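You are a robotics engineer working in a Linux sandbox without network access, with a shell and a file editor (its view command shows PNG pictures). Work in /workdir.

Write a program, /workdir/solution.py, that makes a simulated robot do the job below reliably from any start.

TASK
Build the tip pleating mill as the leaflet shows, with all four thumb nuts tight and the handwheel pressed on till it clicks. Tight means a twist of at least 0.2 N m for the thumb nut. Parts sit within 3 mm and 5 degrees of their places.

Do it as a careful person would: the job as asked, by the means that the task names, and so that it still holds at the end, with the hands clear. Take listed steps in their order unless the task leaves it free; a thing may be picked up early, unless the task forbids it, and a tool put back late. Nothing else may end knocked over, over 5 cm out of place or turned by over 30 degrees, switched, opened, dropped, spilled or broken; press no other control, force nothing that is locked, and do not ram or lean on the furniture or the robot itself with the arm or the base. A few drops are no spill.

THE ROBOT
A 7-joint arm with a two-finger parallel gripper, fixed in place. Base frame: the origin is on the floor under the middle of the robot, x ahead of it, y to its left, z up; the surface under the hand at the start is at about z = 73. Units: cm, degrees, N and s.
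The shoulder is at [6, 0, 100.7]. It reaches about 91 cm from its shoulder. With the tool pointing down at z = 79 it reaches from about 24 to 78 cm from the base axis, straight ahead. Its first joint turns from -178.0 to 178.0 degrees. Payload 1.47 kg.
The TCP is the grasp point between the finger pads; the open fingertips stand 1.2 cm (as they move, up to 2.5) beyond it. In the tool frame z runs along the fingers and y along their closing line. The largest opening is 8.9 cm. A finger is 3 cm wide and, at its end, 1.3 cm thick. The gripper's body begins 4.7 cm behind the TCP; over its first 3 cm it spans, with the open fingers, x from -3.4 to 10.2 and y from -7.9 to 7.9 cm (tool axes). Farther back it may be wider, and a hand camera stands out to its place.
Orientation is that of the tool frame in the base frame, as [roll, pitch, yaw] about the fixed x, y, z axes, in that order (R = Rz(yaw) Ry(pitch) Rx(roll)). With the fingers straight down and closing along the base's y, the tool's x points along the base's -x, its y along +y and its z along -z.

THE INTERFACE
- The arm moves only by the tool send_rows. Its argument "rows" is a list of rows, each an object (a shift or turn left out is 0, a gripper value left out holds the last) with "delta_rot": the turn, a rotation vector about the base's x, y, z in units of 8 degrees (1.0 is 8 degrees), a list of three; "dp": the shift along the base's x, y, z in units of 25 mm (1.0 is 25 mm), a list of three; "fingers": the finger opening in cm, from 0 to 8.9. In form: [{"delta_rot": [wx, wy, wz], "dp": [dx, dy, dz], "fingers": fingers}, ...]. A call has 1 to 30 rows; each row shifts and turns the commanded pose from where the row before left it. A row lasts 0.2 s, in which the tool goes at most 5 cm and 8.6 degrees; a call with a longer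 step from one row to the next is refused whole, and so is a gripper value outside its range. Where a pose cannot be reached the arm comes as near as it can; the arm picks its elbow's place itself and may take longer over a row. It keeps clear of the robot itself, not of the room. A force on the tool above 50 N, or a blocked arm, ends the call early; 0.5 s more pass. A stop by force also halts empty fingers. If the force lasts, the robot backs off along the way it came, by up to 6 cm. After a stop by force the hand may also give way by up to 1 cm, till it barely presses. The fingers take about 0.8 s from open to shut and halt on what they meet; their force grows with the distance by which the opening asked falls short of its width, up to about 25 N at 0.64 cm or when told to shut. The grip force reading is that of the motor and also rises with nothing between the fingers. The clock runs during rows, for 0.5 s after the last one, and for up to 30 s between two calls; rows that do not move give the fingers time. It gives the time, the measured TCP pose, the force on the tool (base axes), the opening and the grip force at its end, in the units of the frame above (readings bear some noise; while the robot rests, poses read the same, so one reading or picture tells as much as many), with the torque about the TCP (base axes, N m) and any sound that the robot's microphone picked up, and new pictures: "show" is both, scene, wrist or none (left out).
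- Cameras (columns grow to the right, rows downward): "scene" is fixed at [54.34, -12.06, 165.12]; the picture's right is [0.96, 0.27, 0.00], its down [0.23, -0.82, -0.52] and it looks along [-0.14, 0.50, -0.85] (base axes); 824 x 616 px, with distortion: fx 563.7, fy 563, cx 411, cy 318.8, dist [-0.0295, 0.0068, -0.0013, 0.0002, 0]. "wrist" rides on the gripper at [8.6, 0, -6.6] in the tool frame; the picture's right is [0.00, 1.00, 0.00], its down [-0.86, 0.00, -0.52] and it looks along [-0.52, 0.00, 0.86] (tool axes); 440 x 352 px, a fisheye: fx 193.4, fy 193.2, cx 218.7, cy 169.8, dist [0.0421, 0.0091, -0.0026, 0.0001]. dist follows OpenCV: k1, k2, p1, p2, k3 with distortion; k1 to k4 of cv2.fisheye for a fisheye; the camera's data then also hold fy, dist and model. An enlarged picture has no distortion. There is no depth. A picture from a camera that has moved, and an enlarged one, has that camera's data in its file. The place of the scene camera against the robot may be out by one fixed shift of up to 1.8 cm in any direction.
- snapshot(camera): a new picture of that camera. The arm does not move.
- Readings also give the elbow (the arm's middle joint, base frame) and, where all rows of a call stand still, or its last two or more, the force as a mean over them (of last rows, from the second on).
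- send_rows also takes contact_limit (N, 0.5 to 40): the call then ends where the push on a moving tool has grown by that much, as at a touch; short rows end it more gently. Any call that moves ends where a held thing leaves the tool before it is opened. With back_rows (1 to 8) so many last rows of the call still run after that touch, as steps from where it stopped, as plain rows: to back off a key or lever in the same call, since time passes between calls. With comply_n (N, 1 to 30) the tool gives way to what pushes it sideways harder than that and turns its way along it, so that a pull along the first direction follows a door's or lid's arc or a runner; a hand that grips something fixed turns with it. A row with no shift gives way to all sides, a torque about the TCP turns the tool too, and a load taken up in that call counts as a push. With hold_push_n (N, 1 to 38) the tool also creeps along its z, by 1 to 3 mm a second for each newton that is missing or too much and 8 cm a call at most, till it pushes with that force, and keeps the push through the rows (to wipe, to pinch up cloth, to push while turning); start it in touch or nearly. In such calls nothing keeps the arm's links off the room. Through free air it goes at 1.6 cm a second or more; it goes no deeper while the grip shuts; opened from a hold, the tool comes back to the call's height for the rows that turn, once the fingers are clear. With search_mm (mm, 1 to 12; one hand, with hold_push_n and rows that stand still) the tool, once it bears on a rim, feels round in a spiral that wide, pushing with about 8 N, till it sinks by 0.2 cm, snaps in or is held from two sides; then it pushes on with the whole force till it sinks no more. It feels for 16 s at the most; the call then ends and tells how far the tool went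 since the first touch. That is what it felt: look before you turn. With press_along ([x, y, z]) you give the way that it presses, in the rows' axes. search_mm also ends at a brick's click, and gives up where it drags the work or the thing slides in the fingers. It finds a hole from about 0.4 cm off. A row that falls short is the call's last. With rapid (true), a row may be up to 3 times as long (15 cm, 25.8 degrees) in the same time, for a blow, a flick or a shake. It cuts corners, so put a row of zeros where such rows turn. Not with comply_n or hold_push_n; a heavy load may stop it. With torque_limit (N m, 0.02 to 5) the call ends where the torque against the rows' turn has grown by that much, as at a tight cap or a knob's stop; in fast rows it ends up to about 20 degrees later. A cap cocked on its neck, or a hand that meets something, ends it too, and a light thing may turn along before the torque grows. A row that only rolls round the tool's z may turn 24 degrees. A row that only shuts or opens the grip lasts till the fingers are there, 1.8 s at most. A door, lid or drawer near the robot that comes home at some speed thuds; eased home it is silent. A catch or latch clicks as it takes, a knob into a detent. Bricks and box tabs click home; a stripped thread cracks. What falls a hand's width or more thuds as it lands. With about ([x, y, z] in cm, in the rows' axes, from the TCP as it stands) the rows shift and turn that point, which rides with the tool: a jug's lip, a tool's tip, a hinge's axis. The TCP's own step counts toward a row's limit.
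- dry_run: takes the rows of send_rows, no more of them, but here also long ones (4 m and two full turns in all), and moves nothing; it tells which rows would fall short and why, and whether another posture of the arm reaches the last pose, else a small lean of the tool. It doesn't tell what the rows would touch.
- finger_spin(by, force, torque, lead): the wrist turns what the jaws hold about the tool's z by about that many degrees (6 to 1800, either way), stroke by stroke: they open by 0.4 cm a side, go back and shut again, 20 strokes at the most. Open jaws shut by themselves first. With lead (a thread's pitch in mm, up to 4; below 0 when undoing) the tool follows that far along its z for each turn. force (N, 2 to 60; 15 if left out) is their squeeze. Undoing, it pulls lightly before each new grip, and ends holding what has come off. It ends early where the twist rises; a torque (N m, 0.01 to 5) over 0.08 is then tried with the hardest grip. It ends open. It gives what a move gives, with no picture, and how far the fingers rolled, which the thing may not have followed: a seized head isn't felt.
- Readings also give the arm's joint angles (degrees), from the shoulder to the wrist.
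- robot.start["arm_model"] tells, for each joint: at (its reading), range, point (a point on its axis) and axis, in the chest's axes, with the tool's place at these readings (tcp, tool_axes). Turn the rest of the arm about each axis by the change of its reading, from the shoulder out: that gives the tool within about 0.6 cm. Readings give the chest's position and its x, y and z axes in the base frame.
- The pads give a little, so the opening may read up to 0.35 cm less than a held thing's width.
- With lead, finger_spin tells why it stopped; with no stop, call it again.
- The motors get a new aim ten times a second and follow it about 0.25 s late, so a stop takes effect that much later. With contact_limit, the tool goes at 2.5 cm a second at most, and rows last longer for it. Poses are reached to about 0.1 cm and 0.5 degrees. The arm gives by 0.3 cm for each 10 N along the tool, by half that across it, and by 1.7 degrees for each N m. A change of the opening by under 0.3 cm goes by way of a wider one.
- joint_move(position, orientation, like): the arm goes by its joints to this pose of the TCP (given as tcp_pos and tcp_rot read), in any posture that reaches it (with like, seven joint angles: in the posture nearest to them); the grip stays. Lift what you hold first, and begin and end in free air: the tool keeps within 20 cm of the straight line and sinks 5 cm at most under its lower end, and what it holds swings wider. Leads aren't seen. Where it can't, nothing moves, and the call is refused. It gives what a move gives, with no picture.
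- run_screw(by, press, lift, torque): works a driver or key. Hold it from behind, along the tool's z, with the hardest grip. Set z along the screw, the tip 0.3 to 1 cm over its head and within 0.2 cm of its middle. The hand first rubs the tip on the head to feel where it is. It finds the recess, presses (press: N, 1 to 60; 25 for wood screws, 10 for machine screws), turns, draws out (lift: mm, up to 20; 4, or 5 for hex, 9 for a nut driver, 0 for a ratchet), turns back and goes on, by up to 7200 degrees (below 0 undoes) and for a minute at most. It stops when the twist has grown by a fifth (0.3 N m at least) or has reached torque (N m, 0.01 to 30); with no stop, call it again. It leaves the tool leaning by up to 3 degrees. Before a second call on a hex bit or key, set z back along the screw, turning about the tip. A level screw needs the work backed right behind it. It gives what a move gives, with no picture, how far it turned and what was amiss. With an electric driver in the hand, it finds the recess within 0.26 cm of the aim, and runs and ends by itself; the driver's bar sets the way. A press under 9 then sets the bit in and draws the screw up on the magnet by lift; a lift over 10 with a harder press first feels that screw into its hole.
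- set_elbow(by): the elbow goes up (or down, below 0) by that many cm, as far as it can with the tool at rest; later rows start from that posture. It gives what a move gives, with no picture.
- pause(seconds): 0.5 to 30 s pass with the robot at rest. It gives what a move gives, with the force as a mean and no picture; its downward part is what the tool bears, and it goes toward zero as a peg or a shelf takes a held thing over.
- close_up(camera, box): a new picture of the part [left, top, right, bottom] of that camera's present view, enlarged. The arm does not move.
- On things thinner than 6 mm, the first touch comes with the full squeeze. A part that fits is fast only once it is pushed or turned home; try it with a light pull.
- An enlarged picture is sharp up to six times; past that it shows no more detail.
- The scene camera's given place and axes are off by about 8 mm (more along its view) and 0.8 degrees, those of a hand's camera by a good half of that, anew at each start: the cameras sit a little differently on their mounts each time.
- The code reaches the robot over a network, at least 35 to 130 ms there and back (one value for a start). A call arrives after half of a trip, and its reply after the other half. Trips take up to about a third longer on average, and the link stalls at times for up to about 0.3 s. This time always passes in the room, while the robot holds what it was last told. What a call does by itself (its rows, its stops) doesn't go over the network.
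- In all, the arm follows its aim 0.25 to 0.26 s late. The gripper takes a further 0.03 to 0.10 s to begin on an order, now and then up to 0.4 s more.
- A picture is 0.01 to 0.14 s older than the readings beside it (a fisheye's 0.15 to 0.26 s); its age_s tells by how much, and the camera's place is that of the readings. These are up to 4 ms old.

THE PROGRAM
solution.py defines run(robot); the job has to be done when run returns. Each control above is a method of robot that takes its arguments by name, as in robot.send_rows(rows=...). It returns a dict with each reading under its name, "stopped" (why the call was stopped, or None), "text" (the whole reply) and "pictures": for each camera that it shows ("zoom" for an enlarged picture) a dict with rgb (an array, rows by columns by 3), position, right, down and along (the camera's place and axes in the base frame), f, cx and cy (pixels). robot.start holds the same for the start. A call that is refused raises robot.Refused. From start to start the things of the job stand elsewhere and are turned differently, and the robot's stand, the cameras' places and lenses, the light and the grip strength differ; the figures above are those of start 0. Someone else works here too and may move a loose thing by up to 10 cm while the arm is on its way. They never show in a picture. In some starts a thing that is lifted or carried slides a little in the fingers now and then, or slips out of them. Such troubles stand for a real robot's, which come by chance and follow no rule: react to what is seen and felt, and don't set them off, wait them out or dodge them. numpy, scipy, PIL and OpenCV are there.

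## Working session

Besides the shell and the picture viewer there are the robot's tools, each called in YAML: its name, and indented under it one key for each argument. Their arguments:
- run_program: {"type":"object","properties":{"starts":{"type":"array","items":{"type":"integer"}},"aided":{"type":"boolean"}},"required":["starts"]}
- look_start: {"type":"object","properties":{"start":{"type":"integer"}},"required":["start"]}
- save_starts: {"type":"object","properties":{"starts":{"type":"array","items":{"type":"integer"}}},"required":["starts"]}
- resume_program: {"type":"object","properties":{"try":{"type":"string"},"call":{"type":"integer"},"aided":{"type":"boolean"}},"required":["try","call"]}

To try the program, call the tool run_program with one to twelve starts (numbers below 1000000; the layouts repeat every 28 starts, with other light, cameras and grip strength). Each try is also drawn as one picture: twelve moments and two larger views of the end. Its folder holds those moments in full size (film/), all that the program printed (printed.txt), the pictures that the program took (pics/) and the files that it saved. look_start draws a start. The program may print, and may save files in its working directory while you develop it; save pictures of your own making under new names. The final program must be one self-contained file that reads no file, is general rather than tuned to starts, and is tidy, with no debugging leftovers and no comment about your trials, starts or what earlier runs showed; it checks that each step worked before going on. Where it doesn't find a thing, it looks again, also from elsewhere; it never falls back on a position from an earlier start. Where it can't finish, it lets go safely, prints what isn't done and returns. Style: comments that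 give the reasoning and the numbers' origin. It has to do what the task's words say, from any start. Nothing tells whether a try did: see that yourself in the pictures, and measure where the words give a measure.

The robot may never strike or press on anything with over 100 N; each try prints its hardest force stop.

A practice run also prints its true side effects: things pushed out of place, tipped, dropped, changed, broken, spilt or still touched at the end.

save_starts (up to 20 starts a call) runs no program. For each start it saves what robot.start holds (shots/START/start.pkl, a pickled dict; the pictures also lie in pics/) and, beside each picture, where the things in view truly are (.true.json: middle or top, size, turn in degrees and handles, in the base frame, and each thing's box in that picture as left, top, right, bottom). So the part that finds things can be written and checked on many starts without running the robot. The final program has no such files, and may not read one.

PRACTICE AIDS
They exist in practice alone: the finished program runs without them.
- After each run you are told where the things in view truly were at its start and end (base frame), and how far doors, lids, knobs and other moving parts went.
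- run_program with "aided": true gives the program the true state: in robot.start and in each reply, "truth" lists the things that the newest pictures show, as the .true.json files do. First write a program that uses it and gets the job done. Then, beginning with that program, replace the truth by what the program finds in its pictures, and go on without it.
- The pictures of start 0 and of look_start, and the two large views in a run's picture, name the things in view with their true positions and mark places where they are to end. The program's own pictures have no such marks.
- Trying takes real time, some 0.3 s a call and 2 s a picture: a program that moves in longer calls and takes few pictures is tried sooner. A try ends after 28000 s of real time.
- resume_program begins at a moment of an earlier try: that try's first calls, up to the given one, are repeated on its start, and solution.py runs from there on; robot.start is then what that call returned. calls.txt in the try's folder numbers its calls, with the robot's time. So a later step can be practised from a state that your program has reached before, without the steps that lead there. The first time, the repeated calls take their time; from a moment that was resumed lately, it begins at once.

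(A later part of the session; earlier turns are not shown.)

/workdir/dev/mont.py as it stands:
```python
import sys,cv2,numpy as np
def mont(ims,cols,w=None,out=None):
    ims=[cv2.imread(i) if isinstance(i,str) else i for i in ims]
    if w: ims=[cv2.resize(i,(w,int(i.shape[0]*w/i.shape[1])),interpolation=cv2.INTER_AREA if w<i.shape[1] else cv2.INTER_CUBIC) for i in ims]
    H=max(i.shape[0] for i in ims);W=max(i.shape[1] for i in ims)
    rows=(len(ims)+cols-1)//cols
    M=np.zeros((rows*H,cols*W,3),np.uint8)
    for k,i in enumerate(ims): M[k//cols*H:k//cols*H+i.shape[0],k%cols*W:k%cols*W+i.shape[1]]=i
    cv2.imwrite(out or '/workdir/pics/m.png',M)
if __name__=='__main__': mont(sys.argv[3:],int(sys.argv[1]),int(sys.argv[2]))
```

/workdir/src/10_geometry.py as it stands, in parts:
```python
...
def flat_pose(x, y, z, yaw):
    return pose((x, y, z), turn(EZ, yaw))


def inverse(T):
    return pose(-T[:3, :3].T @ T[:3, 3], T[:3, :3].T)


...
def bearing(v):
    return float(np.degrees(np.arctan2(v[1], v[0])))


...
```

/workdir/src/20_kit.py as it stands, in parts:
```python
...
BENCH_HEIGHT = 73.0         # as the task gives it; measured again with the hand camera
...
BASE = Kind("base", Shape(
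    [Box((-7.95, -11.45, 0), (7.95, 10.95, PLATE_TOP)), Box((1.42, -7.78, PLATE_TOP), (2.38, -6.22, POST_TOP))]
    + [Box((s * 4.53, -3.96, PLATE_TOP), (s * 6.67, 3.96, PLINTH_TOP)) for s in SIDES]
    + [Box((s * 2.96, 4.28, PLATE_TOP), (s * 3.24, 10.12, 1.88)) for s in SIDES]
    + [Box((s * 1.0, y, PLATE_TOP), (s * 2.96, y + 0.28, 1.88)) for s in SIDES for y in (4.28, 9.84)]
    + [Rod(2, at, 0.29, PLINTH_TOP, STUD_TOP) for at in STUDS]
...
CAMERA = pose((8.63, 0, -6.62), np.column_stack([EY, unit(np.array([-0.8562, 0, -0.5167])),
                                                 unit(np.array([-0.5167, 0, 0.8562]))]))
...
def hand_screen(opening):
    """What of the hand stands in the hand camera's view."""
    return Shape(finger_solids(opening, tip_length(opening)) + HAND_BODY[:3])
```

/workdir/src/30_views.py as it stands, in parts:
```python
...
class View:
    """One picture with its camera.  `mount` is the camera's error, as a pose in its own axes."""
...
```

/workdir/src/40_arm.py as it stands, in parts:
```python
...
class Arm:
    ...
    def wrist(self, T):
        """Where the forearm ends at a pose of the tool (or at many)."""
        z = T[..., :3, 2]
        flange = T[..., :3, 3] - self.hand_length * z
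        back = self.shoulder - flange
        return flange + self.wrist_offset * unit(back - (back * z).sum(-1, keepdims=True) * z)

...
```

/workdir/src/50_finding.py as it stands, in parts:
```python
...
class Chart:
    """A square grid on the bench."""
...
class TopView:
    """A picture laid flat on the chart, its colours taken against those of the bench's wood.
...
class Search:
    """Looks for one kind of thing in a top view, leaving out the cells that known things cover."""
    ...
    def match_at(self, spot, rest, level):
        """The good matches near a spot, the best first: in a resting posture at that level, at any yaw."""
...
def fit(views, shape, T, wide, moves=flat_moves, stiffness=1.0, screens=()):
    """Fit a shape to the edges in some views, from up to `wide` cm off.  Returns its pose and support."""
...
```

```bash
cd /workdir && cat src/70_job.py dev/hooks.py dev/lib.py build.sh
```

```text
# ----------------------------------------------------------------------------
# The job
# ----------------------------------------------------------------------------
class Slipped(Exception):
    """The part has left the fingers."""


class Job:
    TOUCH = 5.0             # N; the force reading's noise is 0.5 N
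    TWIST = 0.3             # N m; the task asks for 0.2 at least

    def __init__(self, robot):
        self.robot, self.arm = robot, Arm(robot)
        self.lookout = Lookout(self.arm)
        self.bench = None
        self.part = self.in_hand = self.width = None    # the held part, its pose in the tool's axes, its width
        self.steps_done = 0

    def run(self):
        self.lookout.begin()
        self.bench = self.lookout.bench
        for kind, at in STEPS:
            self.install(kind, self.bench.base @ pose(at))
            self.steps_done += 1

    def install(self, kind, goal):
        """Bring one part of a kind to its place, whatever comes between."""
        for _ in range(12):
            part = self.choose(kind, goal)
            plan = self.approach(part, goal)
            if plan is None or not self.take(part, plan):
                continue
            try:
                if not plan.final:
                    self.put_aside(plan.goal)
                elif self.put_in(plan.goal):
                    return
            except Slipped:
                self.after_slip()
        raise Unfinished(f"a {kind.name} would not go into its place")

    def choose(self, kind, goal):
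        """Of the parts of a kind that are left, the one that was already handled, else the nearest."""
        left = [p for p in self.bench.parts if p.kind is kind and not p.placed]
        if any(p.T is None for p in left):
            self.lookout.seek(left, 3)
            self.lookout.seek(left, enough=any)
        left = [p for p in left if p.T is not None]
        if not left:
            raise Unfinished(f"a {kind.name} is not to be found")
        return min(left, key=lambda p: (not (p.fell or p.set_aside), np.linalg.norm(p.middle - goal[:3, 3])))

    # ---- taking a part up

    def approach(self, part, goal):
        """Hover 7 cm short of a grasp that was planned on a fresh, close look.  None if the part has gone."""
        arm = self.arm
        plan = Planner(arm, self.bench, part).plan(goal)
        for _ in range(3):
            if plan is None:
                # Seen from nearer by, there may be a way after all.
                self.lookout.look_down_on(part.middle)
            else:
                hover = arm.drawn_in(plan.pick @ pose(-7 * EZ), 0.3)
                if not self.lookout.go(hover, fingers=min(plan.width + PICK_PLAY, WIDEST)):
                    return None
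            if not self.lookout.examine(part):
                return None
            old, plan = plan, Planner(arm, self.bench, part).plan(goal)
            if old and plan and old.width == plan.width and angle_apart(old.pick, plan.pick) < 20 \
                    and np.linalg.norm(old.pick[:3, 3] - plan.pick[:3, 3]) < 2.5:
                return plan
        return None

    def take(self, part, plan):
        arm = self.arm
        hover = arm.drawn_in(plan.pick @ pose(-6.5 * EZ), 0.3)
        way_in = [arm.drawn_in(T, 0.2) for T in arm.straight(hover, plan.pick, 0.5)]
        arm.follow(arm.straight(arm.aim, hover) + way_in, rest=1, contact_limit=self.TOUCH)
        # The pads give, so the opening reads up to 0.35 cm short.
        if arm.is_at(plan.pick) and -0.4 < arm.grip(0) - plan.width < 0.3:
            middle = apply(inverse(arm.tool), plan.pick[:3, 3])
            # The fingers centre the part and square it up; along their pads it stays where it was.
            self.in_hand = pose(middle * [1, 0, 1]) @ inverse(plan.pick) @ part.T
            self.part, self.width, part.held = part, plan.width, True
            return True
        arm.grip(min(plan.width + PICK_PLAY, WIDEST))
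        arm.move(hover)
        part.doubt = 1.0
        return False

    # ---- carrying it

    def move_held(self, poses, **options):
        stopped = self.arm.follow(poses, **options)
        if self.arm.opening < self.width - 0.45:
            raise Slipped
        return stopped

    def tool_for(self, T):
        """The tool's pose that gives the held part the pose T."""
        return T @ inverse(self.in_hand)

    def carry(self, T):
        arm = self.arm
        if arm.tool[2, 3] < self.bench.height + 12:
            self.move_held(arm.straight(arm.aim, arm.drawn_in(shifted(arm.aim, 2 * EZ), 0.2), 0.7))
        load = apply(self.in_hand, self.part.shape.skin(1.0))
        self.move_held(way_over(arm, self.bench, arm.drawn_in(self.tool_for(T), 0.3), load), rest=2)

    def check_hold(self):
        """See how the part lies in the fingers.  True if it has slid since the last look."""
        arm, shape = self.arm, self.part.shape
        view = arm.look_at(apply(arm.tool @ self.in_hand, shape.corners), 15)
        tool, pads = view.tool, apply(view.tool, (0, 0, 1.5))

        def moves(_):
            return [slide(tool[:3, i]) for i in range(3)] + [swing(tool[:3, 1], pads)]

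        expected = tool @ self.in_hand
        T, support = fit([view], shape, expected, 0.25, moves)
        if support < 0.45:
            starts = [moved(expected, moves(None), (x, 0, z, np.radians(a)))
                      for x in (0, -0.5, 0.5) for z in (0, 0.5) for a in (0, -8, 8)]
            wide, more = max((fit([view], shape, S, 0.3, moves) for S in starts), key=lambda f: f[1])
            if more > support + 0.03:
                T, support = wide, more
        # The fit itself is good to about 0.1 cm; within that, the pose taken on the bench is the better one.
        slid = support > 0.25 and np.linalg.norm(apply(T, shape.corners) - apply(expected, shape.corners), axis=1).max() > 0.17
        if slid:
            self.in_hand = inverse(tool) @ T
        return slid

    def let_go(self):
        """Open a little, draw back along the fingers, and note where the part was left."""
        arm, part = self.arm, self.part
        part.T, part.doubt, part.held, self.part = arm.tool @ self.in_hand, 0.3, False, None
        arm.grip(min(self.width + RELEASE_PLAY, WIDEST))
        self.draw_back()

    def draw_back(self):
        arm = self.arm
        arm.follow([arm.drawn_in(T, 0.2) for T in arm.straight(arm.aim, arm.aim @ pose(-7 * EZ), 1.5)], rest=2)

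    def after_slip(self):
        part, self.part = self.part, None
        part.T = self.arm.tool @ self.in_hand
        part.lose()
        part.last_seen[2], part.fell, part.set_aside = self.bench.height, True, 0

    def put_aside(self, T):
        arm, part = self.arm, self.part
        self.carry(shifted(T, 2.5 * EZ))
        self.check_hold()
        self.move_held(arm.straight(arm.aim, self.tool_for(shifted(T, 1.5 * EZ))))
        self.move_held(arm.straight(arm.aim, self.tool_for(shifted(T, -0.5 * EZ)), 0.25), contact_limit=self.TOUCH)
        self.let_go()
        part.T[2], part.set_aside = T[2], part.set_aside + 1

    # ---- putting it in

    def push(self, T, way, force):
        """Move the part along a way till it bears at the pose T.  Returns how far it stayed short.

        Where it rubs on a stud, the hand yields to the sideways force (the arm gives 0.015 cm a newton).
        """
        arm, target, short = self.arm, self.tool_for(T), np.inf
        for _ in range(6):
            before = short
            self.move_held(arm.straight(arm.aim, shifted(target, 0.25 * way), 0.4), contact_limit=force)
            short = (target[:3, 3] - arm.tool[:3, 3]) @ way
            if short < 0.15 or short > before - 0.1:
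                break
            arm.wait()
            target = shifted(target, 0.015 * (arm.force - (arm.force @ way) * way))
            force += 3
        return short

    def put_in(self, goal):
        """Fit the held part at its goal.  False if it has to be taken up again."""
        arm, part = self.arm, self.part
        kind, mill = part.kind, self.bench.base
        over_studs = self.bench.height + STUD_TOP + 1.0 - apply(goal, part.shape.corners)[:, 2].min()
        # The handwheel comes down 0.8 cm off the shaft's end, wherever the roller's play has left that.
        outward = mill[:3, 0] * (SHAFT_END + 1.0 - apply(inverse(mill), goal[:3, 3])[0]) * (kind is WHEEL)
        entry = shifted(goal, over_studs * EZ + outward)
        self.carry(entry)
        # Where a look doesn't tell why it won't go, it is tried a little to each side.
        for nudge in ((0, 0), (0, 0), (0.15, 0), (-0.15, 0), (0, 0.15), (0, -0.15)):
            self.check_hold()
            aside = mill[:3, :3] @ ((0, *nudge) if kind is WHEEL else (*nudge, 0))
            self.move_held(arm.straight(arm.aim, self.tool_for(shifted(entry, aside))), rest=1)
            if kind is WHEEL:
                seated = self.press_on(shifted(goal, aside), outward)
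            else:
                # A nut stops where its thread meets the stud's, 0.55 cm above the block.
                seated = self.push(shifted(goal, aside + 0.55 * EZ * (kind is NUT)), -EZ, 8) < 0.2
            if seated:
                break
            self.move_held(arm.straight(arm.aim, self.tool_for(entry), 1.0), rest=2, contact_limit=20)
        else:
            self.put_aside(flat_pose(*self.bench.free_spots_near(part, goal)[0], 0) @ kind.rests[0])
            return False
        if kind is NUT:
            self.tighten(goal)
        else:
            self.let_go()
        return self.confirm(part, goal)

    def press_on(self, goal, outward):
        """Lower the handwheel beside the shaft and press it on till it clicks."""
        arm, way = self.arm, -unit(outward)
        if self.move_held(arm.straight(arm.aim, self.tool_for(shifted(goal, outward)), 0.5), rest=2, contact_limit=self.TOUCH):
            return False
        for force in (8, 15, 25):
            self.move_held(arm.straight(arm.aim, self.tool_for(shifted(goal, way * (0.3 + force / 20))), 0.2), contact_limit=force)
            if arm.heard("snap") or arm.heard("click"):
                # The press has pushed the roller to the end of its play; bring it back to the middle.
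                self.move_held(arm.straight(arm.aim, self.tool_for(goal), 0.1), rest=1, contact_limit=self.TOUCH)
                return True
            if (self.tool_for(goal)[:3, 3] - arm.tool[:3, 3]) @ way > 1.0:
                break
        self.move_held(arm.straight(arm.aim, self.tool_for(shifted(goal, outward)), 0.5), contact_limit=15)
        return False

    def tighten(self, goal):
        """Run the nut down till the twist rises.  The hand is set upright over the stud before each spell."""
        arm, part = self.arm, self.part
        part.T, part.held, self.part = goal, False, None
        for _ in range(8):
            arm.spin_fingers(by=720, force=15, torque=self.TWIST, lead=1.0)
            if arm.reply["stopped"]:
                break
            arm.move(pose((*goal[:2, 3], arm.tool[2, 3]), pointing_down(bearing(arm.tool[:3, 0]))), rest=1)
        part.tight = "torque asked" in (arm.reply["stopped"] or "")
        self.draw_back()

    def confirm(self, part, goal):
        """Look whether the part sits in its place."""
        arm, bench = self.arm, self.bench
        view = arm.look_at(apply(goal, part.shape.corners), 12)
        T, support = fit([view], part.shape, goal, 0.25, free_height_moves, screens=bench.things(part))
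        part.T, part.placed = goal, True
        return True

    def withdraw(self):
        """Take the hand well clear of everything."""
        arm = self.arm
        q = arm.unfold(arm.aim)
        arm.move(arm.drawn_in(shifted(arm.aim, max(0, BENCH_HEIGHT + 30 - arm.aim[2, 3]) * EZ)), contact_limit=15)
        arm.follow(arm.line(arm.aim, arm.fold([q[0], 36, 8, 0, 0, np.clip(q[5], -90, 90)])))


def run(robot):
    job = Job(robot)
    try:
        job.run()
    except Unfinished as reason:
        print(f"Not done: {reason}. Still to fit:", ", ".join(kind.name for kind, _ in STEPS[job.steps_done:]))
    job.withdraw()

# ================= development hooks (not part of the final program) =================
import time as _time, traceback as _tb, pickle as _pk, re as _re
np.set_printoptions(precision=2, suppress=True, linewidth=200)
_S = dict(n=0, truth=None, job=None, fits=[])
_LOG = open('log.txt', 'w')
def _say(*a):
    j = _S['job']
    print('[%d %.0fs]' % (_S['n'], j.arm.reply['time'] if j else 0), *a, file=_LOG, flush=True)
def _loud(*a):
    _say('!!', *a); _S.setdefault('loud', []).append(' '.join(str(x) for x in ('[%d]' % _S['n'],) + a))
class _Spy:
    def __init__(s, r): s._r, s.start = r, r.start; s.Refused = r.Refused
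    def __getattr__(s, k):
        f = getattr(s._r, k)
        def g(**kw):
            _S['n'] += 1
            r = f(**kw)
            if r.get('truth'): _S['truth'] = r['truth']
            t = r.get('text', '')
            odd = [l[:110] for l in t.split('\n') if l and not _re.match('chest|elbow|joint|tcp_|time|contact_f|ft_t|opening|finger_f|mean f', l)]
            if odd and k not in ('snapshot', 'close_up'):
                _say('   ', k, odd, 'F', r.get('contact_force'), 'o', r.get('opening'))
            return r
        return g
def _mill(T):
    j = _S['job']; b = j.lookout.bench
    return apply(inverse(b.base), T[:3, 3]) if b else T[:3, 3]
def _wrap(cls, name, after=None, before=None):
    f = getattr(cls, name) if isinstance(cls, type) else globals()[name]
    def g(*a, **k):
        pre = before(*a, **k) if before else None
        r = f(*a, **k)
        if after: after(r, pre, *a, **k)
        return r
    if isinstance(cls, type): setattr(cls, name, g)
    else: globals()[name] = g
_NAMES = {'brown bearing block': 'brown block', 'white bearing block': 'white block', 'blue bearing block': 'blue block'}
def _true(kind, T):
    t = _S['truth']
    if not t: return ''
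    t = t if isinstance(t, list) else t.get('things', t)
    if isinstance(t, dict): t = [x for v in t.values() for x in (v if isinstance(v, list) else v.get('things', []))]
    c = [x for x in t if _NAMES.get(x['name'], x['name']) == kind.name]
    if not c: return 'true:unseen'
    m = apply(T, kind.shape.mid); x = min(c, key=lambda x: np.linalg.norm(x['centre'] - m))
    return 'true-est %s tilt %s' % (x['centre'] - m, x['tilt'])
_wrap(None, 'fit', lambda r, p, *a, **k: _S['fits'].append(r))
_wrap(None, 'calibrate', lambda r, p, *a: _say('calib base', r[0][:3, 3], '%.2f' % bearing(r[0][:, 0]), 'mount', r[1][:3, 3], turn_vector(r[1][:3, :3]), 'sup %.2f' % r[2]))
def _sv(r, pre, b, view, fixed_camera=False):
    ch = []
    for p, T in zip(b.parts, pre[0]):
        if T is None and p.T is not None: ch.append('+%s%s' % (p.kind.name[:5], _mill(p.T).round(0)[:2]))
        elif T is not None and p.T is None: ch.append('-%s%s' % (p.kind.name[:5], _mill(T).round(0)[:2]))
        elif T is not None and np.linalg.norm(apply(T, p.shape.mid) - p.middle) > 1.5: ch.append('%s%s>%s' % (p.kind.name[:5], _mill(T).round(0)[:2], _mill(p.T).round(0)[:2]))
    miss = [p.kind.name for p in b.parts if p.T is None]
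    if len(ch) > 8: ch = [len(ch)]
    if ch or miss: (_say if len(ch) == 1 and not isinstance(ch[0], str) and not miss else _loud)('survey', 'scene' if fixed_camera else 'wrist', *ch, 'missing', miss if miss else '-', '%.1fs' % (_time.process_time() - pre[1]))
_wrap(Bench, 'survey', _sv, lambda b, *a, **k: ([p.T for p in b.parts], _time.process_time()))
def _pl(r, t, P, goal):
    if r is None: return _loud('NO PLAN', P.kind.name, _mill(P.part.T))
    _say('plan', P.kind.name, _mill(P.part.T).round(1), 'direct' if r.final else 'aside%s' % _mill(r.goal).round(0), 'w%.1f lean %.0f spin %.0f slack %.1f cost %.1f (%.1fs)' % (r.width, angle_between(r.pick[:3, 2], -EZ), P.arm.spin(r.pick), P.arm.slack(r.pick), r.cost, _time.process_time() - t))
_wrap(Planner, 'plan', _pl, lambda *a: _time.process_time())
_wrap(Lookout, 'examine', lambda r, T, L, p: (_say if r else _loud)('examine', p.kind.name, r, *(('sup %.2f' % max([f[1] for f in _S['fits'] if f[0] is p.T] or [-1]), 'moved', p.middle - apply(T, p.shape.mid), _true(p.kind, p.T)) if r else ())), lambda L, p: p.T)
_wrap(Lookout, 'go', lambda r, _, L, T, **k: r or _loud('GO FAILED', _mill(L.arm.tool), _mill(T), L.arm.reply['joint angles']))
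_wrap(Job, 'take', lambda r, _, J, p, pl: (_say if r else _loud)('take', p.kind.name, r, 'o', J.arm.opening, 'J7 %.0f/%.0f' % (J.arm.reply['joint angles'][6], -J.arm.spin(J.arm.tool)), 'off', apply(inverse(J.arm.tool), pl.pick[:3, 3])))
def _ch(r, pre, J):
    T, s = max(_S['fits'], key=lambda f: f[1]); D = inverse(J.arm.tool) @ T; m = J.part.shape.mid
    (_loud if r else _say)('hold', J.part.kind.name, 'SLID' if r else '', 'sup %.2f' % s, 'd', apply(D, m) - apply(pre, m), 'rot', turn_vector(D[:3, :3] @ pre[:3, :3].T).round(1), _true(J.part.kind, J.arm.tool @ J.in_hand))
_wrap(Job, 'check_hold', _ch, lambda J: (_S['fits'].clear(), J.in_hand)[1])
_wrap(Job, 'push', lambda r, _, J, *a: (_say if r < .2 else _loud)('push', J.part.kind.name, 'short %.2f' % r, 'F', J.arm.force))
_wrap(Job, 'press_on', lambda r, _, J, *a: (_say if r else _loud)('press', r, _mill(J.arm.tool @ J.in_hand)))
_wrap(Job, 'after_slip', None, lambda J: _loud('SLIP', J.part.kind.name, _mill(J.arm.tool), 'o', J.arm.opening))
_wrap(Job, 'confirm', lambda r, _, J, p, g: (_say if r else _loud)('confirm', p.kind.name, r, 'sup %.2f' % _S['fits'][-1][1], J.bench.base[:3, :3].T @ (_S['fits'][-1][0][:3, 3] - g[:3, 3]), _true(p.kind, g)))
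_wrap(Job, '__init__', lambda r, _, J, robot: _S.update(job=J))
_run = run
def run(robot):
    t = _time.time()
    try: _run(_Spy(robot))
    except Exception:
        _loud(_tb.format_exc()[-700:])
    print('\n'.join(l[:170] if 'line' not in l else l for l in _S.get('loud', [])[-14:]))
    print('steps', _S['job'].steps_done, 'calls', _S['n'], 'real %.0f cpu %.0f' % (_time.time() - t, _time.process_time()))
import glob,pickle,sys,json,os
for f in sorted(glob.glob('/workdir/src/*.py')): exec(compile(open(f).read(),f,'exec'))
sys.path.insert(0,'/workdir/dev')
from mont import mont
np.set_printoptions(precision=3,suppress=True,linewidth=170)
def draw(view,shape,T,col=(0,255,0),im=None,k=2,step=0.15,screens=()):
    if im is None: im=cv2.resize(view.rgb[...,::-1],None,fx=k,fy=k,interpolation=cv2.INTER_CUBIC)
    p,_=shape.edges(apply(inverse(T),view.eye),step)
    p=apply(T,p); p=p[~view.hidden(p,screens)]
    for u in view.project(p):
        if u[0]>-1e3: cv2.circle(im,tuple(int(x) for x in ((u+.5)*k-.5)*16),12,col,-1,cv2.LINE_AA,4)
    return im
SHAPES={k.name:k.shape for k,_ in STEPS}; KINDS={k.name:k for k,_ in STEPS}
cd /workdir; if [ "$1" = final ]; then cat src/*.py > solution.py; else cat src/*.py dev/hooks.py > solution.py; fi; python -m py_compile solution.py
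```

```bash
cd /workdir && ls runs/011_start3/pics | head -30 && cat runs/011_start3/calls.txt | head -20 && python dev/mont.py 3 440 runs/011_start3/pics/*wrist.png && grep -n -A40 "plan handwheel" runs/011_start0/log.txt | cut -c1-260 | head -70
```

```text
000_scene.json
000_scene.png
000_wrist.json
000_wrist.png
002_wrist.json
002_wrist.png
005_wrist.json
005_wrist.png
008_wrist.json
008_wrist.png
011_wrist.json
011_wrist.png
012_zoom.json
012_zoom.png
014_wrist.json
014_wrist.png
015_zoom.json
015_zoom.png
018_wrist.json
018_wrist.png
019_zoom.json
019_zoom.png
1 4.2 s send_rows
2 4.2 s snapshot
3 11.0 s send_rows
4 11.1 s snapshot
5 17.7 s send_rows
6 17.7 s snapshot
7 23.8 s send_rows
8 23.8 s snapshot
9 24.6 s close_up
10 28.4 s send_rows
11 28.4 s snapshot
12 28.4 s close_up
13 32.0 s send_rows
14 32.1 s snapshot
15 32.1 s close_up
16 33.0 s send_rows
17 35.4 s send_rows
165:[291 1118s] plan handwheel [29.6 14.1  3.2] direct w5.0 lean 15 spin 110 slack 4.6 cost 3.5 (0.3s)
166-[294 1123s] examine handwheel True sup 0.38 moved [-0.18  0.23  0.03] true-est [ 0.43 -0.48  0.13] tilt 90
167:[294 1123s] plan handwheel [29.3 14.1  3.3] direct w5.0 lean 15 spin 110 slack 4.6 cost 3.2 (0.3s)
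168-[296 1130s] take handwheel True o 4.96 J7 -100/-110 off [-0.03 -0.02  0.02]
169-[300 1139s] !! hold handwheel SLID sup 0.51 d [-0.55  0.03  0.06] rot [0.1 2.7 0. ] true-est [-0.09  0.14  0.15] tilt 90
170-[303 1145s]     send_rows ['stopped in row 10: the force on the tool changed by as much as was asked; the commanded pose now lies on the r'] F [0.9, -0.9, -0.1] o 4.96
171-[304 1149s] !! press False [11.04 -0.1   5.01]
172-[306 1154s] !! hold handwheel SLID sup 0.51 d [ 0.12 -0.04  0.01] rot [ 0.  -5.8  0.1] true-est [-0.12  0.2   0.17] tilt 87
173-[309 1160s]     send_rows ['stopped in row 9: the force on the tool changed by as much as was asked; the commanded pose now lies on the ro'] F [0.4, -0.3, 0.5] o 4.96
174-[310 1163s] !! press False [10.95 -0.02  5.03]
175-[312 1168s] !! hold handwheel SLID sup 0.49 d [-0.17 -0.02  0.02] rot [0.  6.3 0.1] true-est [-0.07  0.14  0.16] tilt 93
176-[315 1174s]     send_rows ['stopped in row 10: the force on the tool changed by as much as was asked; the commanded pose now lies on the r'] F [2.2, -1.0, -0.5] o 4.96
177-[316 1178s] !! press False [10.93  0.27  5.16]
178-[318 1183s] !! hold handwheel SLID sup 0.52 d [ 0.11 -0.01 -0.01] rot [ 0.1 -6.3  0.1] true-est [-0.13  0.21  0.2 ] tilt 87
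179-[321 1189s]     send_rows ['stopped in row 9: the force on the tool changed by as much as was asked; the commanded pose now lies on the ro'] F [1.1, -0.8, -0.6] o 4.96
180-[322 1192s] !! press False [10.98 -0.04  5.13]
181-[324 1197s] !! hold handwheel SLID sup 0.48 d [-0.13  0.    0.04] rot [0.  6.  0.1] true-est [-0.04  0.1   0.14] tilt 93
182-[327 1203s]     send_rows ['stopped in row 10: the force on the tool changed by as much as was asked; the commanded pose now lies on the r'] F [0.8, -0.5, -1.0] o 4.96
183-[328 1207s] !! press False [10.92 -0.    5.19]
184-[330 1212s] !! hold handwheel SLID sup 0.53 d [ 0.11 -0.02 -0.02] rot [ 0.1 -6.  -0. ] true-est [-0.09  0.25  0.21] tilt 87
185-[333 1218s]     send_rows ['stopped in row 9: the force on the tool changed by as much as was asked; the commanded pose now lies on the ro'] F [-0.5, -0.2, -0.6] o 4.96
186-[334 1221s] !! press False [10.91 -0.02  4.89]
187-[335 1226s] !! ck (most recent call last):
188-  File "solution.py", line 1715, in run
189-    try: _run(_Spy(robot))
190-         ~~~~^^^^^^^^^^^^^
191-  File "solution.py", line 1633, in run
192-    job.run()
193-    ~~~~~~~^^
194-  File "solution.py", line 1399, in run
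195-    self.install(kind, self.bench.base @ pose(at))
196-    ~~~~~~~~~~~~^^^^^^^^^^^^^^^^^^^^^^^^^^^^^^^^^^
197-  File "solution.py", line 1412, in install
198-    elif self.put_in(plan.goal):
199-         ~~~~~~~~~~~^^^^^^^^^^^
200-  File "solution.py", line 1578, in put_in
201-    self.put_aside(flat_pose(*self.bench.free_spots_near(part, goal)[0], 0) @ kind.rests[0])
202-                              ^^^^^^^^^^^^^^^^^^^^^^^^^^
203-AttributeError: 'Bench' object has no attribute 'free_spots_near'
204-
```

View /workdir/pics/m.png

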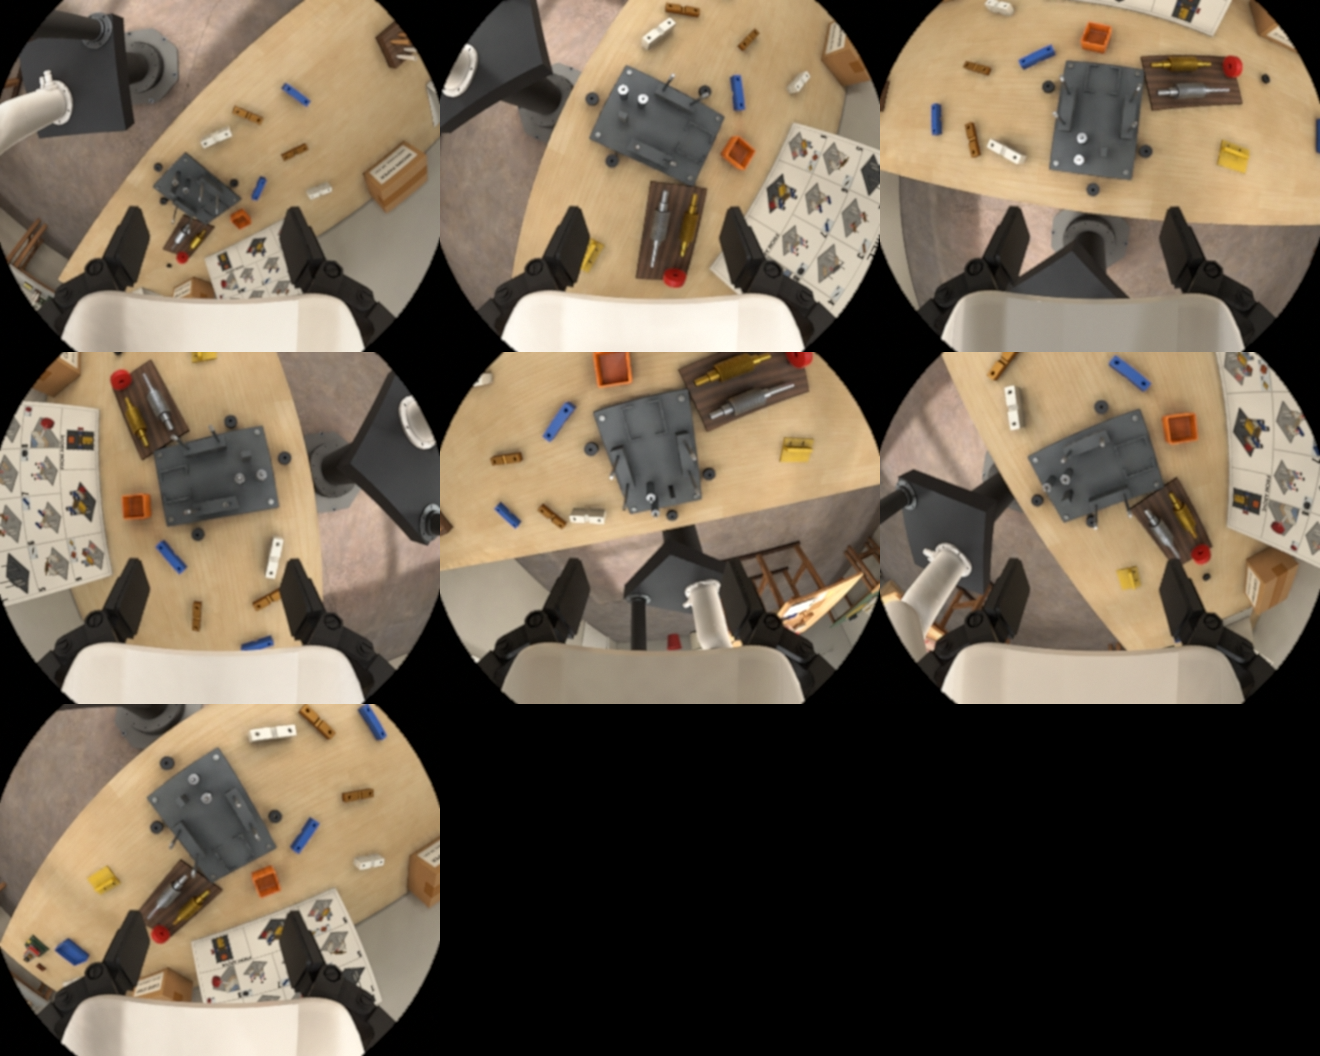

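```bash
cd /workdir && cat dev/col.py | head -45 && cat runs/011_start3/pics/002_wrist.json | head -c 900; echo; cat > dev/w1.py <<'E'
import sys; sys.path.insert(0,'/workdir/dev')
from lib import *
def load(f):
    j=json.load(open(f[:-4]+'.json')); j['rgb']=cv2.imread(f)[...,::-1].copy()
    return j
def wview(f,mount=np.eye(4),opening=8.9):
    p=load(f); tool=View(p).given@inverse(CAMERA); v=View(p,mount,(hand_screen(opening),tool)); v.tool=tool; return v
E
python - <<'E'
import sys; sys.path.insert(0,'/workdir/dev')
from w1 import *
sh=np.array([6,0,100.7])
for f in sorted(glob.glob('/workdir/runs/011_start3/pics/*wrist.png'))[1:]:
    view=wview(f)
    chart = Chart((*sh[:2], BENCH_HEIGHT), 100, 0.5)
    search = Search(TopView(view, chart), BASE)
    radius = np.linalg.norm((chart.points - sh)[..., :2], axis=-1)
    spots = search.spots((radius > 28) & (radius < 85), 4)
    matches = [search.match_at(spot, BASE.rests[0], BENCH_HEIGHT)[0] for spot in spots]
    s,T=max(matches,key=lambda m:m[0])
    r=[fit([view], BASE.shape, T @ flat_pose(0, 0, 0, yaw), 1.0) for yaw in (0, 180)]
    print(f[-14:],[round(m[0],2) for m in matches],[(round(x[1],2),x[0][:2,3],round(bearing(x[0][:,0]),1)) for x in r])
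E
```

```text
exec(open('/workdir/dev/lib.py').read())
NAMES={'brown bearing block':'brown block','white bearing block':'white block','blue bearing block':'blue block'}
def true_pose(t):
    n=NAMES.get(t['name'],t['name']); c=np.array(t['centre'])
    if n not in SHAPES: return n,None
    if 'roller' in n: T=flat_pose(*c,t['yaw']-90)
    elif n=='handwheel': T=flat_pose(*c,t['yaw']+90)
    else: T=flat_pose(*c,t['yaw'])
    return n,T@pose(-SHAPES[n].mid)
def sil(v,sh,T):
    m=np.zeros((v.height,v.width),np.uint8)
    for s in sh.all: cv2.fillConvexPoly(m,cv2.convexHull((v.project(apply(T,s.corners()))*16).astype(np.int32)),1,shift=4)
    return m
def scene(i):
    s=pickle.load(open(f'/workdir/shots/{i}/start.pkl','rb')); v=View(s['pictures']['scene'])
    th=[(*true_pose(t),t['box']) for t in json.load(open(f'/workdir/shots/{i}/pics/000_scene.true.json'))['things']]
    th=[t for t in th if t[1] is not None]
    from scipy.optimize import least_squares
    def res(x):
        v.set_mount(pose(x[:3],cv2.Rodrigues(x[3:])[0])); r=[]
        for n,T,b in th:
            px=v.project(apply(T,SHAPES[n].corners)); r+=list((px.min(0)+px.max(0))/2+.5-(np.array(b[:2])+b[2:])/2)
        return np.r_[r,x[:3]*.3]
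    o=least_squares(res,np.zeros(6),loss='soft_l1'); res(o.x)
    return v,th,s
if __name__=='__main__':
  D={}
  for i in range(20):
    v,th,s=scene(i); L=np.log(cv2.GaussianBlur(v.rgb.astype('f4'),(0,0),.6)+6)
    F=np.dstack([L[...,0]-L[...,1],L[...,1]-L[...,2],L[...,1]])
    ring_=[]
    for n,T,b in th:
        if 'block' in n:
            m=sil(v,SHAPES[n],T); ring_.append(F[(cv2.dilate(m,np.ones((31,31)))>0)&(cv2.dilate(m,np.ones((15,15)))==0)])
    wood=np.median(np.vstack(ring_),0); D.setdefault('woodabs',[]).append(wood[None]); D.setdefault('wood',[]).append(np.vstack(ring_)[::20]-wood)
    for n,T,b in th:
        m=cv2.erode(sil(v,SHAPES[n],T),np.ones((3,3)))>0; D.setdefault(n,[]).append(F[m]-wood)
        if n=='steel roller':
            p=apply(T,np.array([[x,y,-1.5] for x in np.arange(8,14,.5) for y in (-2,2.0,2.5)])); px=v.project(p).round().astype(int); px=px[v.inside(px)]; D.setdefault('board',[]).append(F[px[:,1],px[:,0]]-wood)
  for k,x in D.items():
    X=np.vstack(x); print('%-13s'%k,*[np.percentile(X[:,j],[3,15,50,85,97]).round(2) for j in range(3)])
{"position": [38.22, 32.54, 109.4], "right": [0.3285, 0.933, 0.1472], "down": [0.9286, -0.3474, 0.1304], "along": [0.1728, 0.0938, -0.9805], "f": 193.4, "cx": 218.7, "cy": 169.8, "fy": 193.2, "dist": [0.0421, 0.0091, -0.0026, 0.0001], "model": "fisheye", "age_s": 0.22}
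/002_wrist.png [0.76, 0.76, 0.74, 0.69] [(0.25, array([36.735, 39.072]), 134.1), (0.35, array([36.948, 39.241]), -44.8)]
/005_wrist.png [0.8, 0.79, 0.57, 0.15] [(0.35, array([36.354, 39.645]), -45.2), (0.25, array([35.934, 39.354]), 135.6)]
/008_wrist.png [0.8, 0.81, 0.75, 0.72] [(0.36, array([37.011, 40.033]), -44.8), (0.25, array([36.6  , 39.554]), 134.7)]
/011_wrist.png [0.72, 0.72, 0.18, 0.69] [(0.34, array([36.059, 39.496]), 134.7), (0.4, array([36.275, 39.756]), -44.7)]
/014_wrist.png [0.81, 0.77, 0.78, 0.72] [(0.42, array([36.559, 39.139]), -45.1), (0.33, array([36.531, 39.12 ]), 134.8)]
/018_wrist.png [0.8, 0.81, 0.74, 0.76] [(0.27, array([36.876, 38.934]), 134.9), (0.38, array([37.231, 39.34 ]), -45.1)]
```

```bash
cd /workdir && grep -A12 "plan handwheel" runs/011_start15/log.txt | cut -c1-230 | head -30; head -3 runs/011_start0/log.txt | cut -c1-250; head -3 runs/011_start15/log.txt| cut -c1-250; ls runs/011_start0 runs/011_start0/film; ls runs/011_start0/pics | tail -12; grep -E "steel|brass" runs/011_start0/log.txt | cut -c1-200; cat dev/exp5.py | tail -45
```

```text
[232 919s] plan handwheel [36.  11.4  3.2] aside[15. -8.  2.] w5.0 lean 30 spin -52 slack 0.8 cost 14.2 (4.2s)
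[235 928s] examine handwheel True sup 0.60 moved [-0.44 -0.22  0.17] true-est [ 0.1  -0.04 -0.01] tilt 90
[235 928s] plan handwheel [35.8 10.9  3.4] aside[15. -8.  2.] w5.0 lean 21 spin -45 slack 1.6 cost 13.3 (3.9s)
[238 934s] examine handwheel True sup 0.61 moved [ 0.05 -0.01 -0.03] true-est [ 0.05 -0.03  0.02] tilt 90
[238 934s] plan handwheel [35.8 11.   3.4] aside[15. -8.  2.] w5.0 lean 21 spin -45 slack 1.6 cost 13.3 (4.1s)
[240 944s] take handwheel True o 4.96 J7 43/45 off [0.   0.05 0.03]
[243 948s] hold handwheel  sup 0.59 d [ 0.05  0.02 -0.02] rot [-0.   0.4  0.1] true-est [ 0.05 -0.   -0.03] tilt 90
[245 949s]     send_rows ['stopped in row 8: the force on the tool changed by as much as was asked; the commanded pose now lies on the ro'] F [0.1, -0.8, 0.5] o 4.96
[247 954s] plan handwheel [14.5 -8.1  2.5] direct w5.0 lean 0 spin -47 slack 19.4 cost 1.9 (0.3s)
[250 956s] examine handwheel True sup 0.64 moved [-0.3  -0.34  0.  ] true-est [ 0.09 -0.07  0.11] tilt 90
[250 956s] plan handwheel [14.5 -8.5  2.5] direct w5.0 lean 0 spin -47 slack 19.8 cost 1.8 (0.4s)
[252 963s] take handwheel True o 4.91 J7 41/47 off [ 0.03  0.11 -0.01]
[255 966s] hold handwheel  sup 0.67 d [ 0.04  0.01 -0.06] rot [-0.1  0.  -0. ] true-est [ 0.1  -0.08  0.11] tilt 90
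[258 972s]     send_rows ['heard: snap', 'stopped in row 16: the force on the tool changed by as much as was asked; the commanded pose now lies on the r'] F [3.1, 0.8, -1.0] o 4.91
[259 978s] press True [8.48 0.05 5.06]
[262 980s] confirm handwheel True sup 0.68 [-0.02  0.04  0.11] true-est [0.07 0.05 0.1 ] tilt 90
[262 980s] plan catch tray [-21.4  -9.9   0. ] direct w5.5 lean 0 spin -98 slack 25.9 cost 2.2 (0.4s)
[265 985s] examine catch tray True sup 0.49 moved [ 0.04 -0.11  0.  ] true-est [ 0.03 -0.07  0.1 ] tilt 0
[265 985s] plan catch tray [-21.3 -10.    0. ] direct w5.5 lean 0 spin -96 slack 25.9 cost 2.2 (0.2s)
[267 991s] take catch tray True o 5.62 J7 97/96 off [-0.04 -0.09 -0.06]
[270 996s] !! hold catch tray SLID sup 0.48 d [ 0.24 -0.04 -0.14] rot [0.1 0.2 0.1] true-est [-0.13 -0.12 -0.08] tilt 0
[272 997s]     send_rows ['stopped in row 29: the force on the tool changed by as much as was asked; the commanded pose now lies on the r'] F [0.1, -0.6, -0.9] o 5.62
[276 1008s] push catch tray short 0.16 F [-2.4 -1.4 11.1]
[12 23s] calib base [43.81 39.67 72.9 ] -44.71 mount [-0.38  0.46  0.29] [ 0.1   0.15 -0.39] sup 0.54
[12 23s] survey scene 15 missing - 4.7s
[12 23s] plan brown block [-8.7 16.7 -0. ] aside[-34.  -4.   0.] w1.8 lean 15 spin 139 slack 5.7 cost 8.3 (0.7s)
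[13 28s] calib base [50.84 32.59 72.9 ] -45.19 mount [-0.28 -0.15  1.08] [-0.23 -0.24 -0.18] sup 0.52
[13 28s] survey scene 15 missing - 4.6s
[13 28s] plan brown block [-7.4 16.8  0. ] direct w1.8 lean 0 spin 74 slack 0.9 cost 4.8 (0.5s)
runs/011_start0:
calls.txt
film
film.png
log.txt
pics
printed.txt
solution.py

runs/011_start0/film:
00_0s.png
01_47s.png
02_76s.png
03_118s.png
04_152s.png
05_215s.png
06_271s.png
07_373s.png
08_547s.png
09_863s.png
10_1095s.png
11_1226s.png
349_zoom.json
349_zoom.png
356_zoom.json
356_zoom.png
362_zoom.json
362_zoom.png
368_zoom.json
368_zoom.png
374_zoom.json
374_zoom.png
380_zoom.json
380_zoom.png
[79 155s] plan steel roller [16.6  9.8  2.2] direct w3.0 lean 0 spin 101 slack 6.0 cost 1.8 (0.3s)
[82 160s] examine steel roller True sup 0.56 moved [-0.39  0.19  0.19] true-est [ 0.01 -0.13 -0.04] tilt 90
[82 160s] plan steel roller [16.2  9.7  2.4] direct w3.0 lean 0 spin 100 slack 6.2 cost 1.1 (0.1s)
[84 166s] take steel roller True o 2.91 J7 -85/-100 off [-0.02 -0.05 -0.07]
[87 171s] hold steel roller  sup 0.60 d [ 0.06  0.03 -0.02] rot [-0.   0.8 -0. ] true-est [ 0.1  -0.07 -0.02] tilt 90
[91 179s] push steel roller short 0.14 F [0.3 0.9 2.7]
[94 183s] confirm steel roller True sup 0.54 [-0.05  0.05  0.15] true-est [ 0.09 -0.08  0.1 ] tilt 90
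[142 264s] plan brass roller [16.5 15.7  2.2] direct w3.0 lean 0 spin 99 slack 0.4 cost 9.8 (1.1s)
[145 270s] examine brass roller True sup 0.56 moved [-0.03 -0.01  0.16] true-est [ 0.01 -0.12 -0.  ] tilt 90
[145 270s] plan brass roller [16.5 15.7  2.4] direct w3.0 lean 15 spin 100 slack 6.8 cost 5.0 (0.3s)
[147 277s] take brass roller True o 2.9 J7 -83/-100 off [ 0.01 -0.05 -0.04]
[150 281s] !! hold brass roller SLID sup 0.56 d [-0.15  0.06  0.24] rot [-0.1 -0.9  0. ] true-est [-0.08  0.11  0.2 ] tilt 90
[152 286s] push brass roller short -0.06 F [ 0.1  0.2 -0.9]
[155 289s] confirm brass roller True sup 0.53 [-0.22  0.04  0.08] true-est [-0.11  0.03  0.1 ] tilt 90
    print('slack',a.slack(T@g))
    travel(a,a.drawn_in(shifted(T@g,EZ*7),.3),fingers=min(w+1.6,8.9),rest=2)
    T=fit(a,name,T,dofs)
    a.move(a.drawn_in(shifted(T@g,EZ*3),.1)); a.move(T@g,step=.5,contact_limit=5); brief(a,'at '+name)
    a.grip(0); brief(a,'gripped'); a.look_at(apply(T,SHAPES[name].corners))
    g2=inverse(T)@a.tool; a.move(a.drawn_in(shifted(a.aim,EZ*2.5),.1)); return g2
def run(robot):
    a=Arm(robot); a.mount=MOUNT
    print(a.stretch,a.hand_length,a.wrist_offset)
    h=heading(-48)
    def put(name,T,g,w,to,zfree,dofs=(0,1,5),both=True):
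        g=best(a,T,g) if both else g
        g2=pick(a,name,T,g,w,dofs)
        to=B@to
        if name.endswith('block'): to=min([to,to@flat_pose(0,0,0,180)],key=lambda t:abs(a.unfold(t@g)[5]))
        g2=pose(g2[:3,3]*[1,1,1],g[:3,:3]); 
        travel(a,shifted(to@g,EZ*(73+zfree-to[2,3])),rest=2); brief(a,'over')
        a.look_at(apply(a.tool@inverse(g),SHAPES[name].corners))
        a.move(shifted(to@g,-EZ*.3),step=.4,contact_limit=10); brief(a,'down want z %.2f'%((to@g)[2,3]-73))
        return to
    def leave(w):
        a.grip(w+.9); a.move(shifted(a.aim,EZ*6)); 
    for T,s in [(flat_pose(56.08,51.4,73,-104.6),1),(flat_pose(49.5,57.55,73,106),-1)]:
        put('brown block',T,G((0,0),.75,90,1.8),1.8,flat_pose(s*5.6,0,3.6,0),12); leave(1.8)
    put('steel roller',flat_pose(62.14,35.165,75.28,-48.2),G((0,0),-.8,0,3),3,flat_pose(0,0,5.1,0),8); leave(3)
    for T,s in [(flat_pose(25.08,51.56,73,160),1)]:
        put('white block',T,G((0,0),1.5,90,1.8),1.8,flat_pose(s*5.6,0,5.1,0),12); leave(1.8)
    put('blue block',flat_pose(34.19,47.04,73,177.5),G((0,0),1.0,90,1.8),1.8,flat_pose(5.6,0,8.1,0),12); leave(1.8)
    put('thumb nut',flat_pose(46.55,19.76,73,0),G((0,0),.35,45,2.6),2.6,flat_pose(5.6,-2.8,10.1,45),12,(0,1),False)
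    for i in range(4):
        a.note(robot.finger_spin(by=720,force=15,torque=.3,lead=1.0)); brief(a,'spin'); print(a.reply.keys())
        if a.reply['stopped']: break
    a.aim=a.tool.copy(); a.move(shifted(a.aim,EZ*6))
    T=flat_pose(73.564,30.183,76.35,-48.2)
    g=G((1.2,0),-.6,0,5); g=pose(R=turn(EX,14))@g
    print(a.slack(T@g))
    g2=pick(a,'handwheel',T,g,5)
    g=G((1.2,0),-.6,0,5)
    travel(a,B@flat_pose(10.6,0,5.1,0)@g,rest=2); brief(a,'before'); a.look_at(apply(a.tool@inverse(g),SHAPES['handwheel'].corners))
    for lim in (5,10,20,30):
        a.move(B@flat_pose(8.0,0,5.1,0)@g,step=.15,contact_limit=lim); brief(a,'press %d'%lim)
        a.look_at(apply(a.tool@inverse(g),SHAPES['handwheel'].corners))
        if 'click' in a.reply['text']: break
    leave(5)
    a.look()
```

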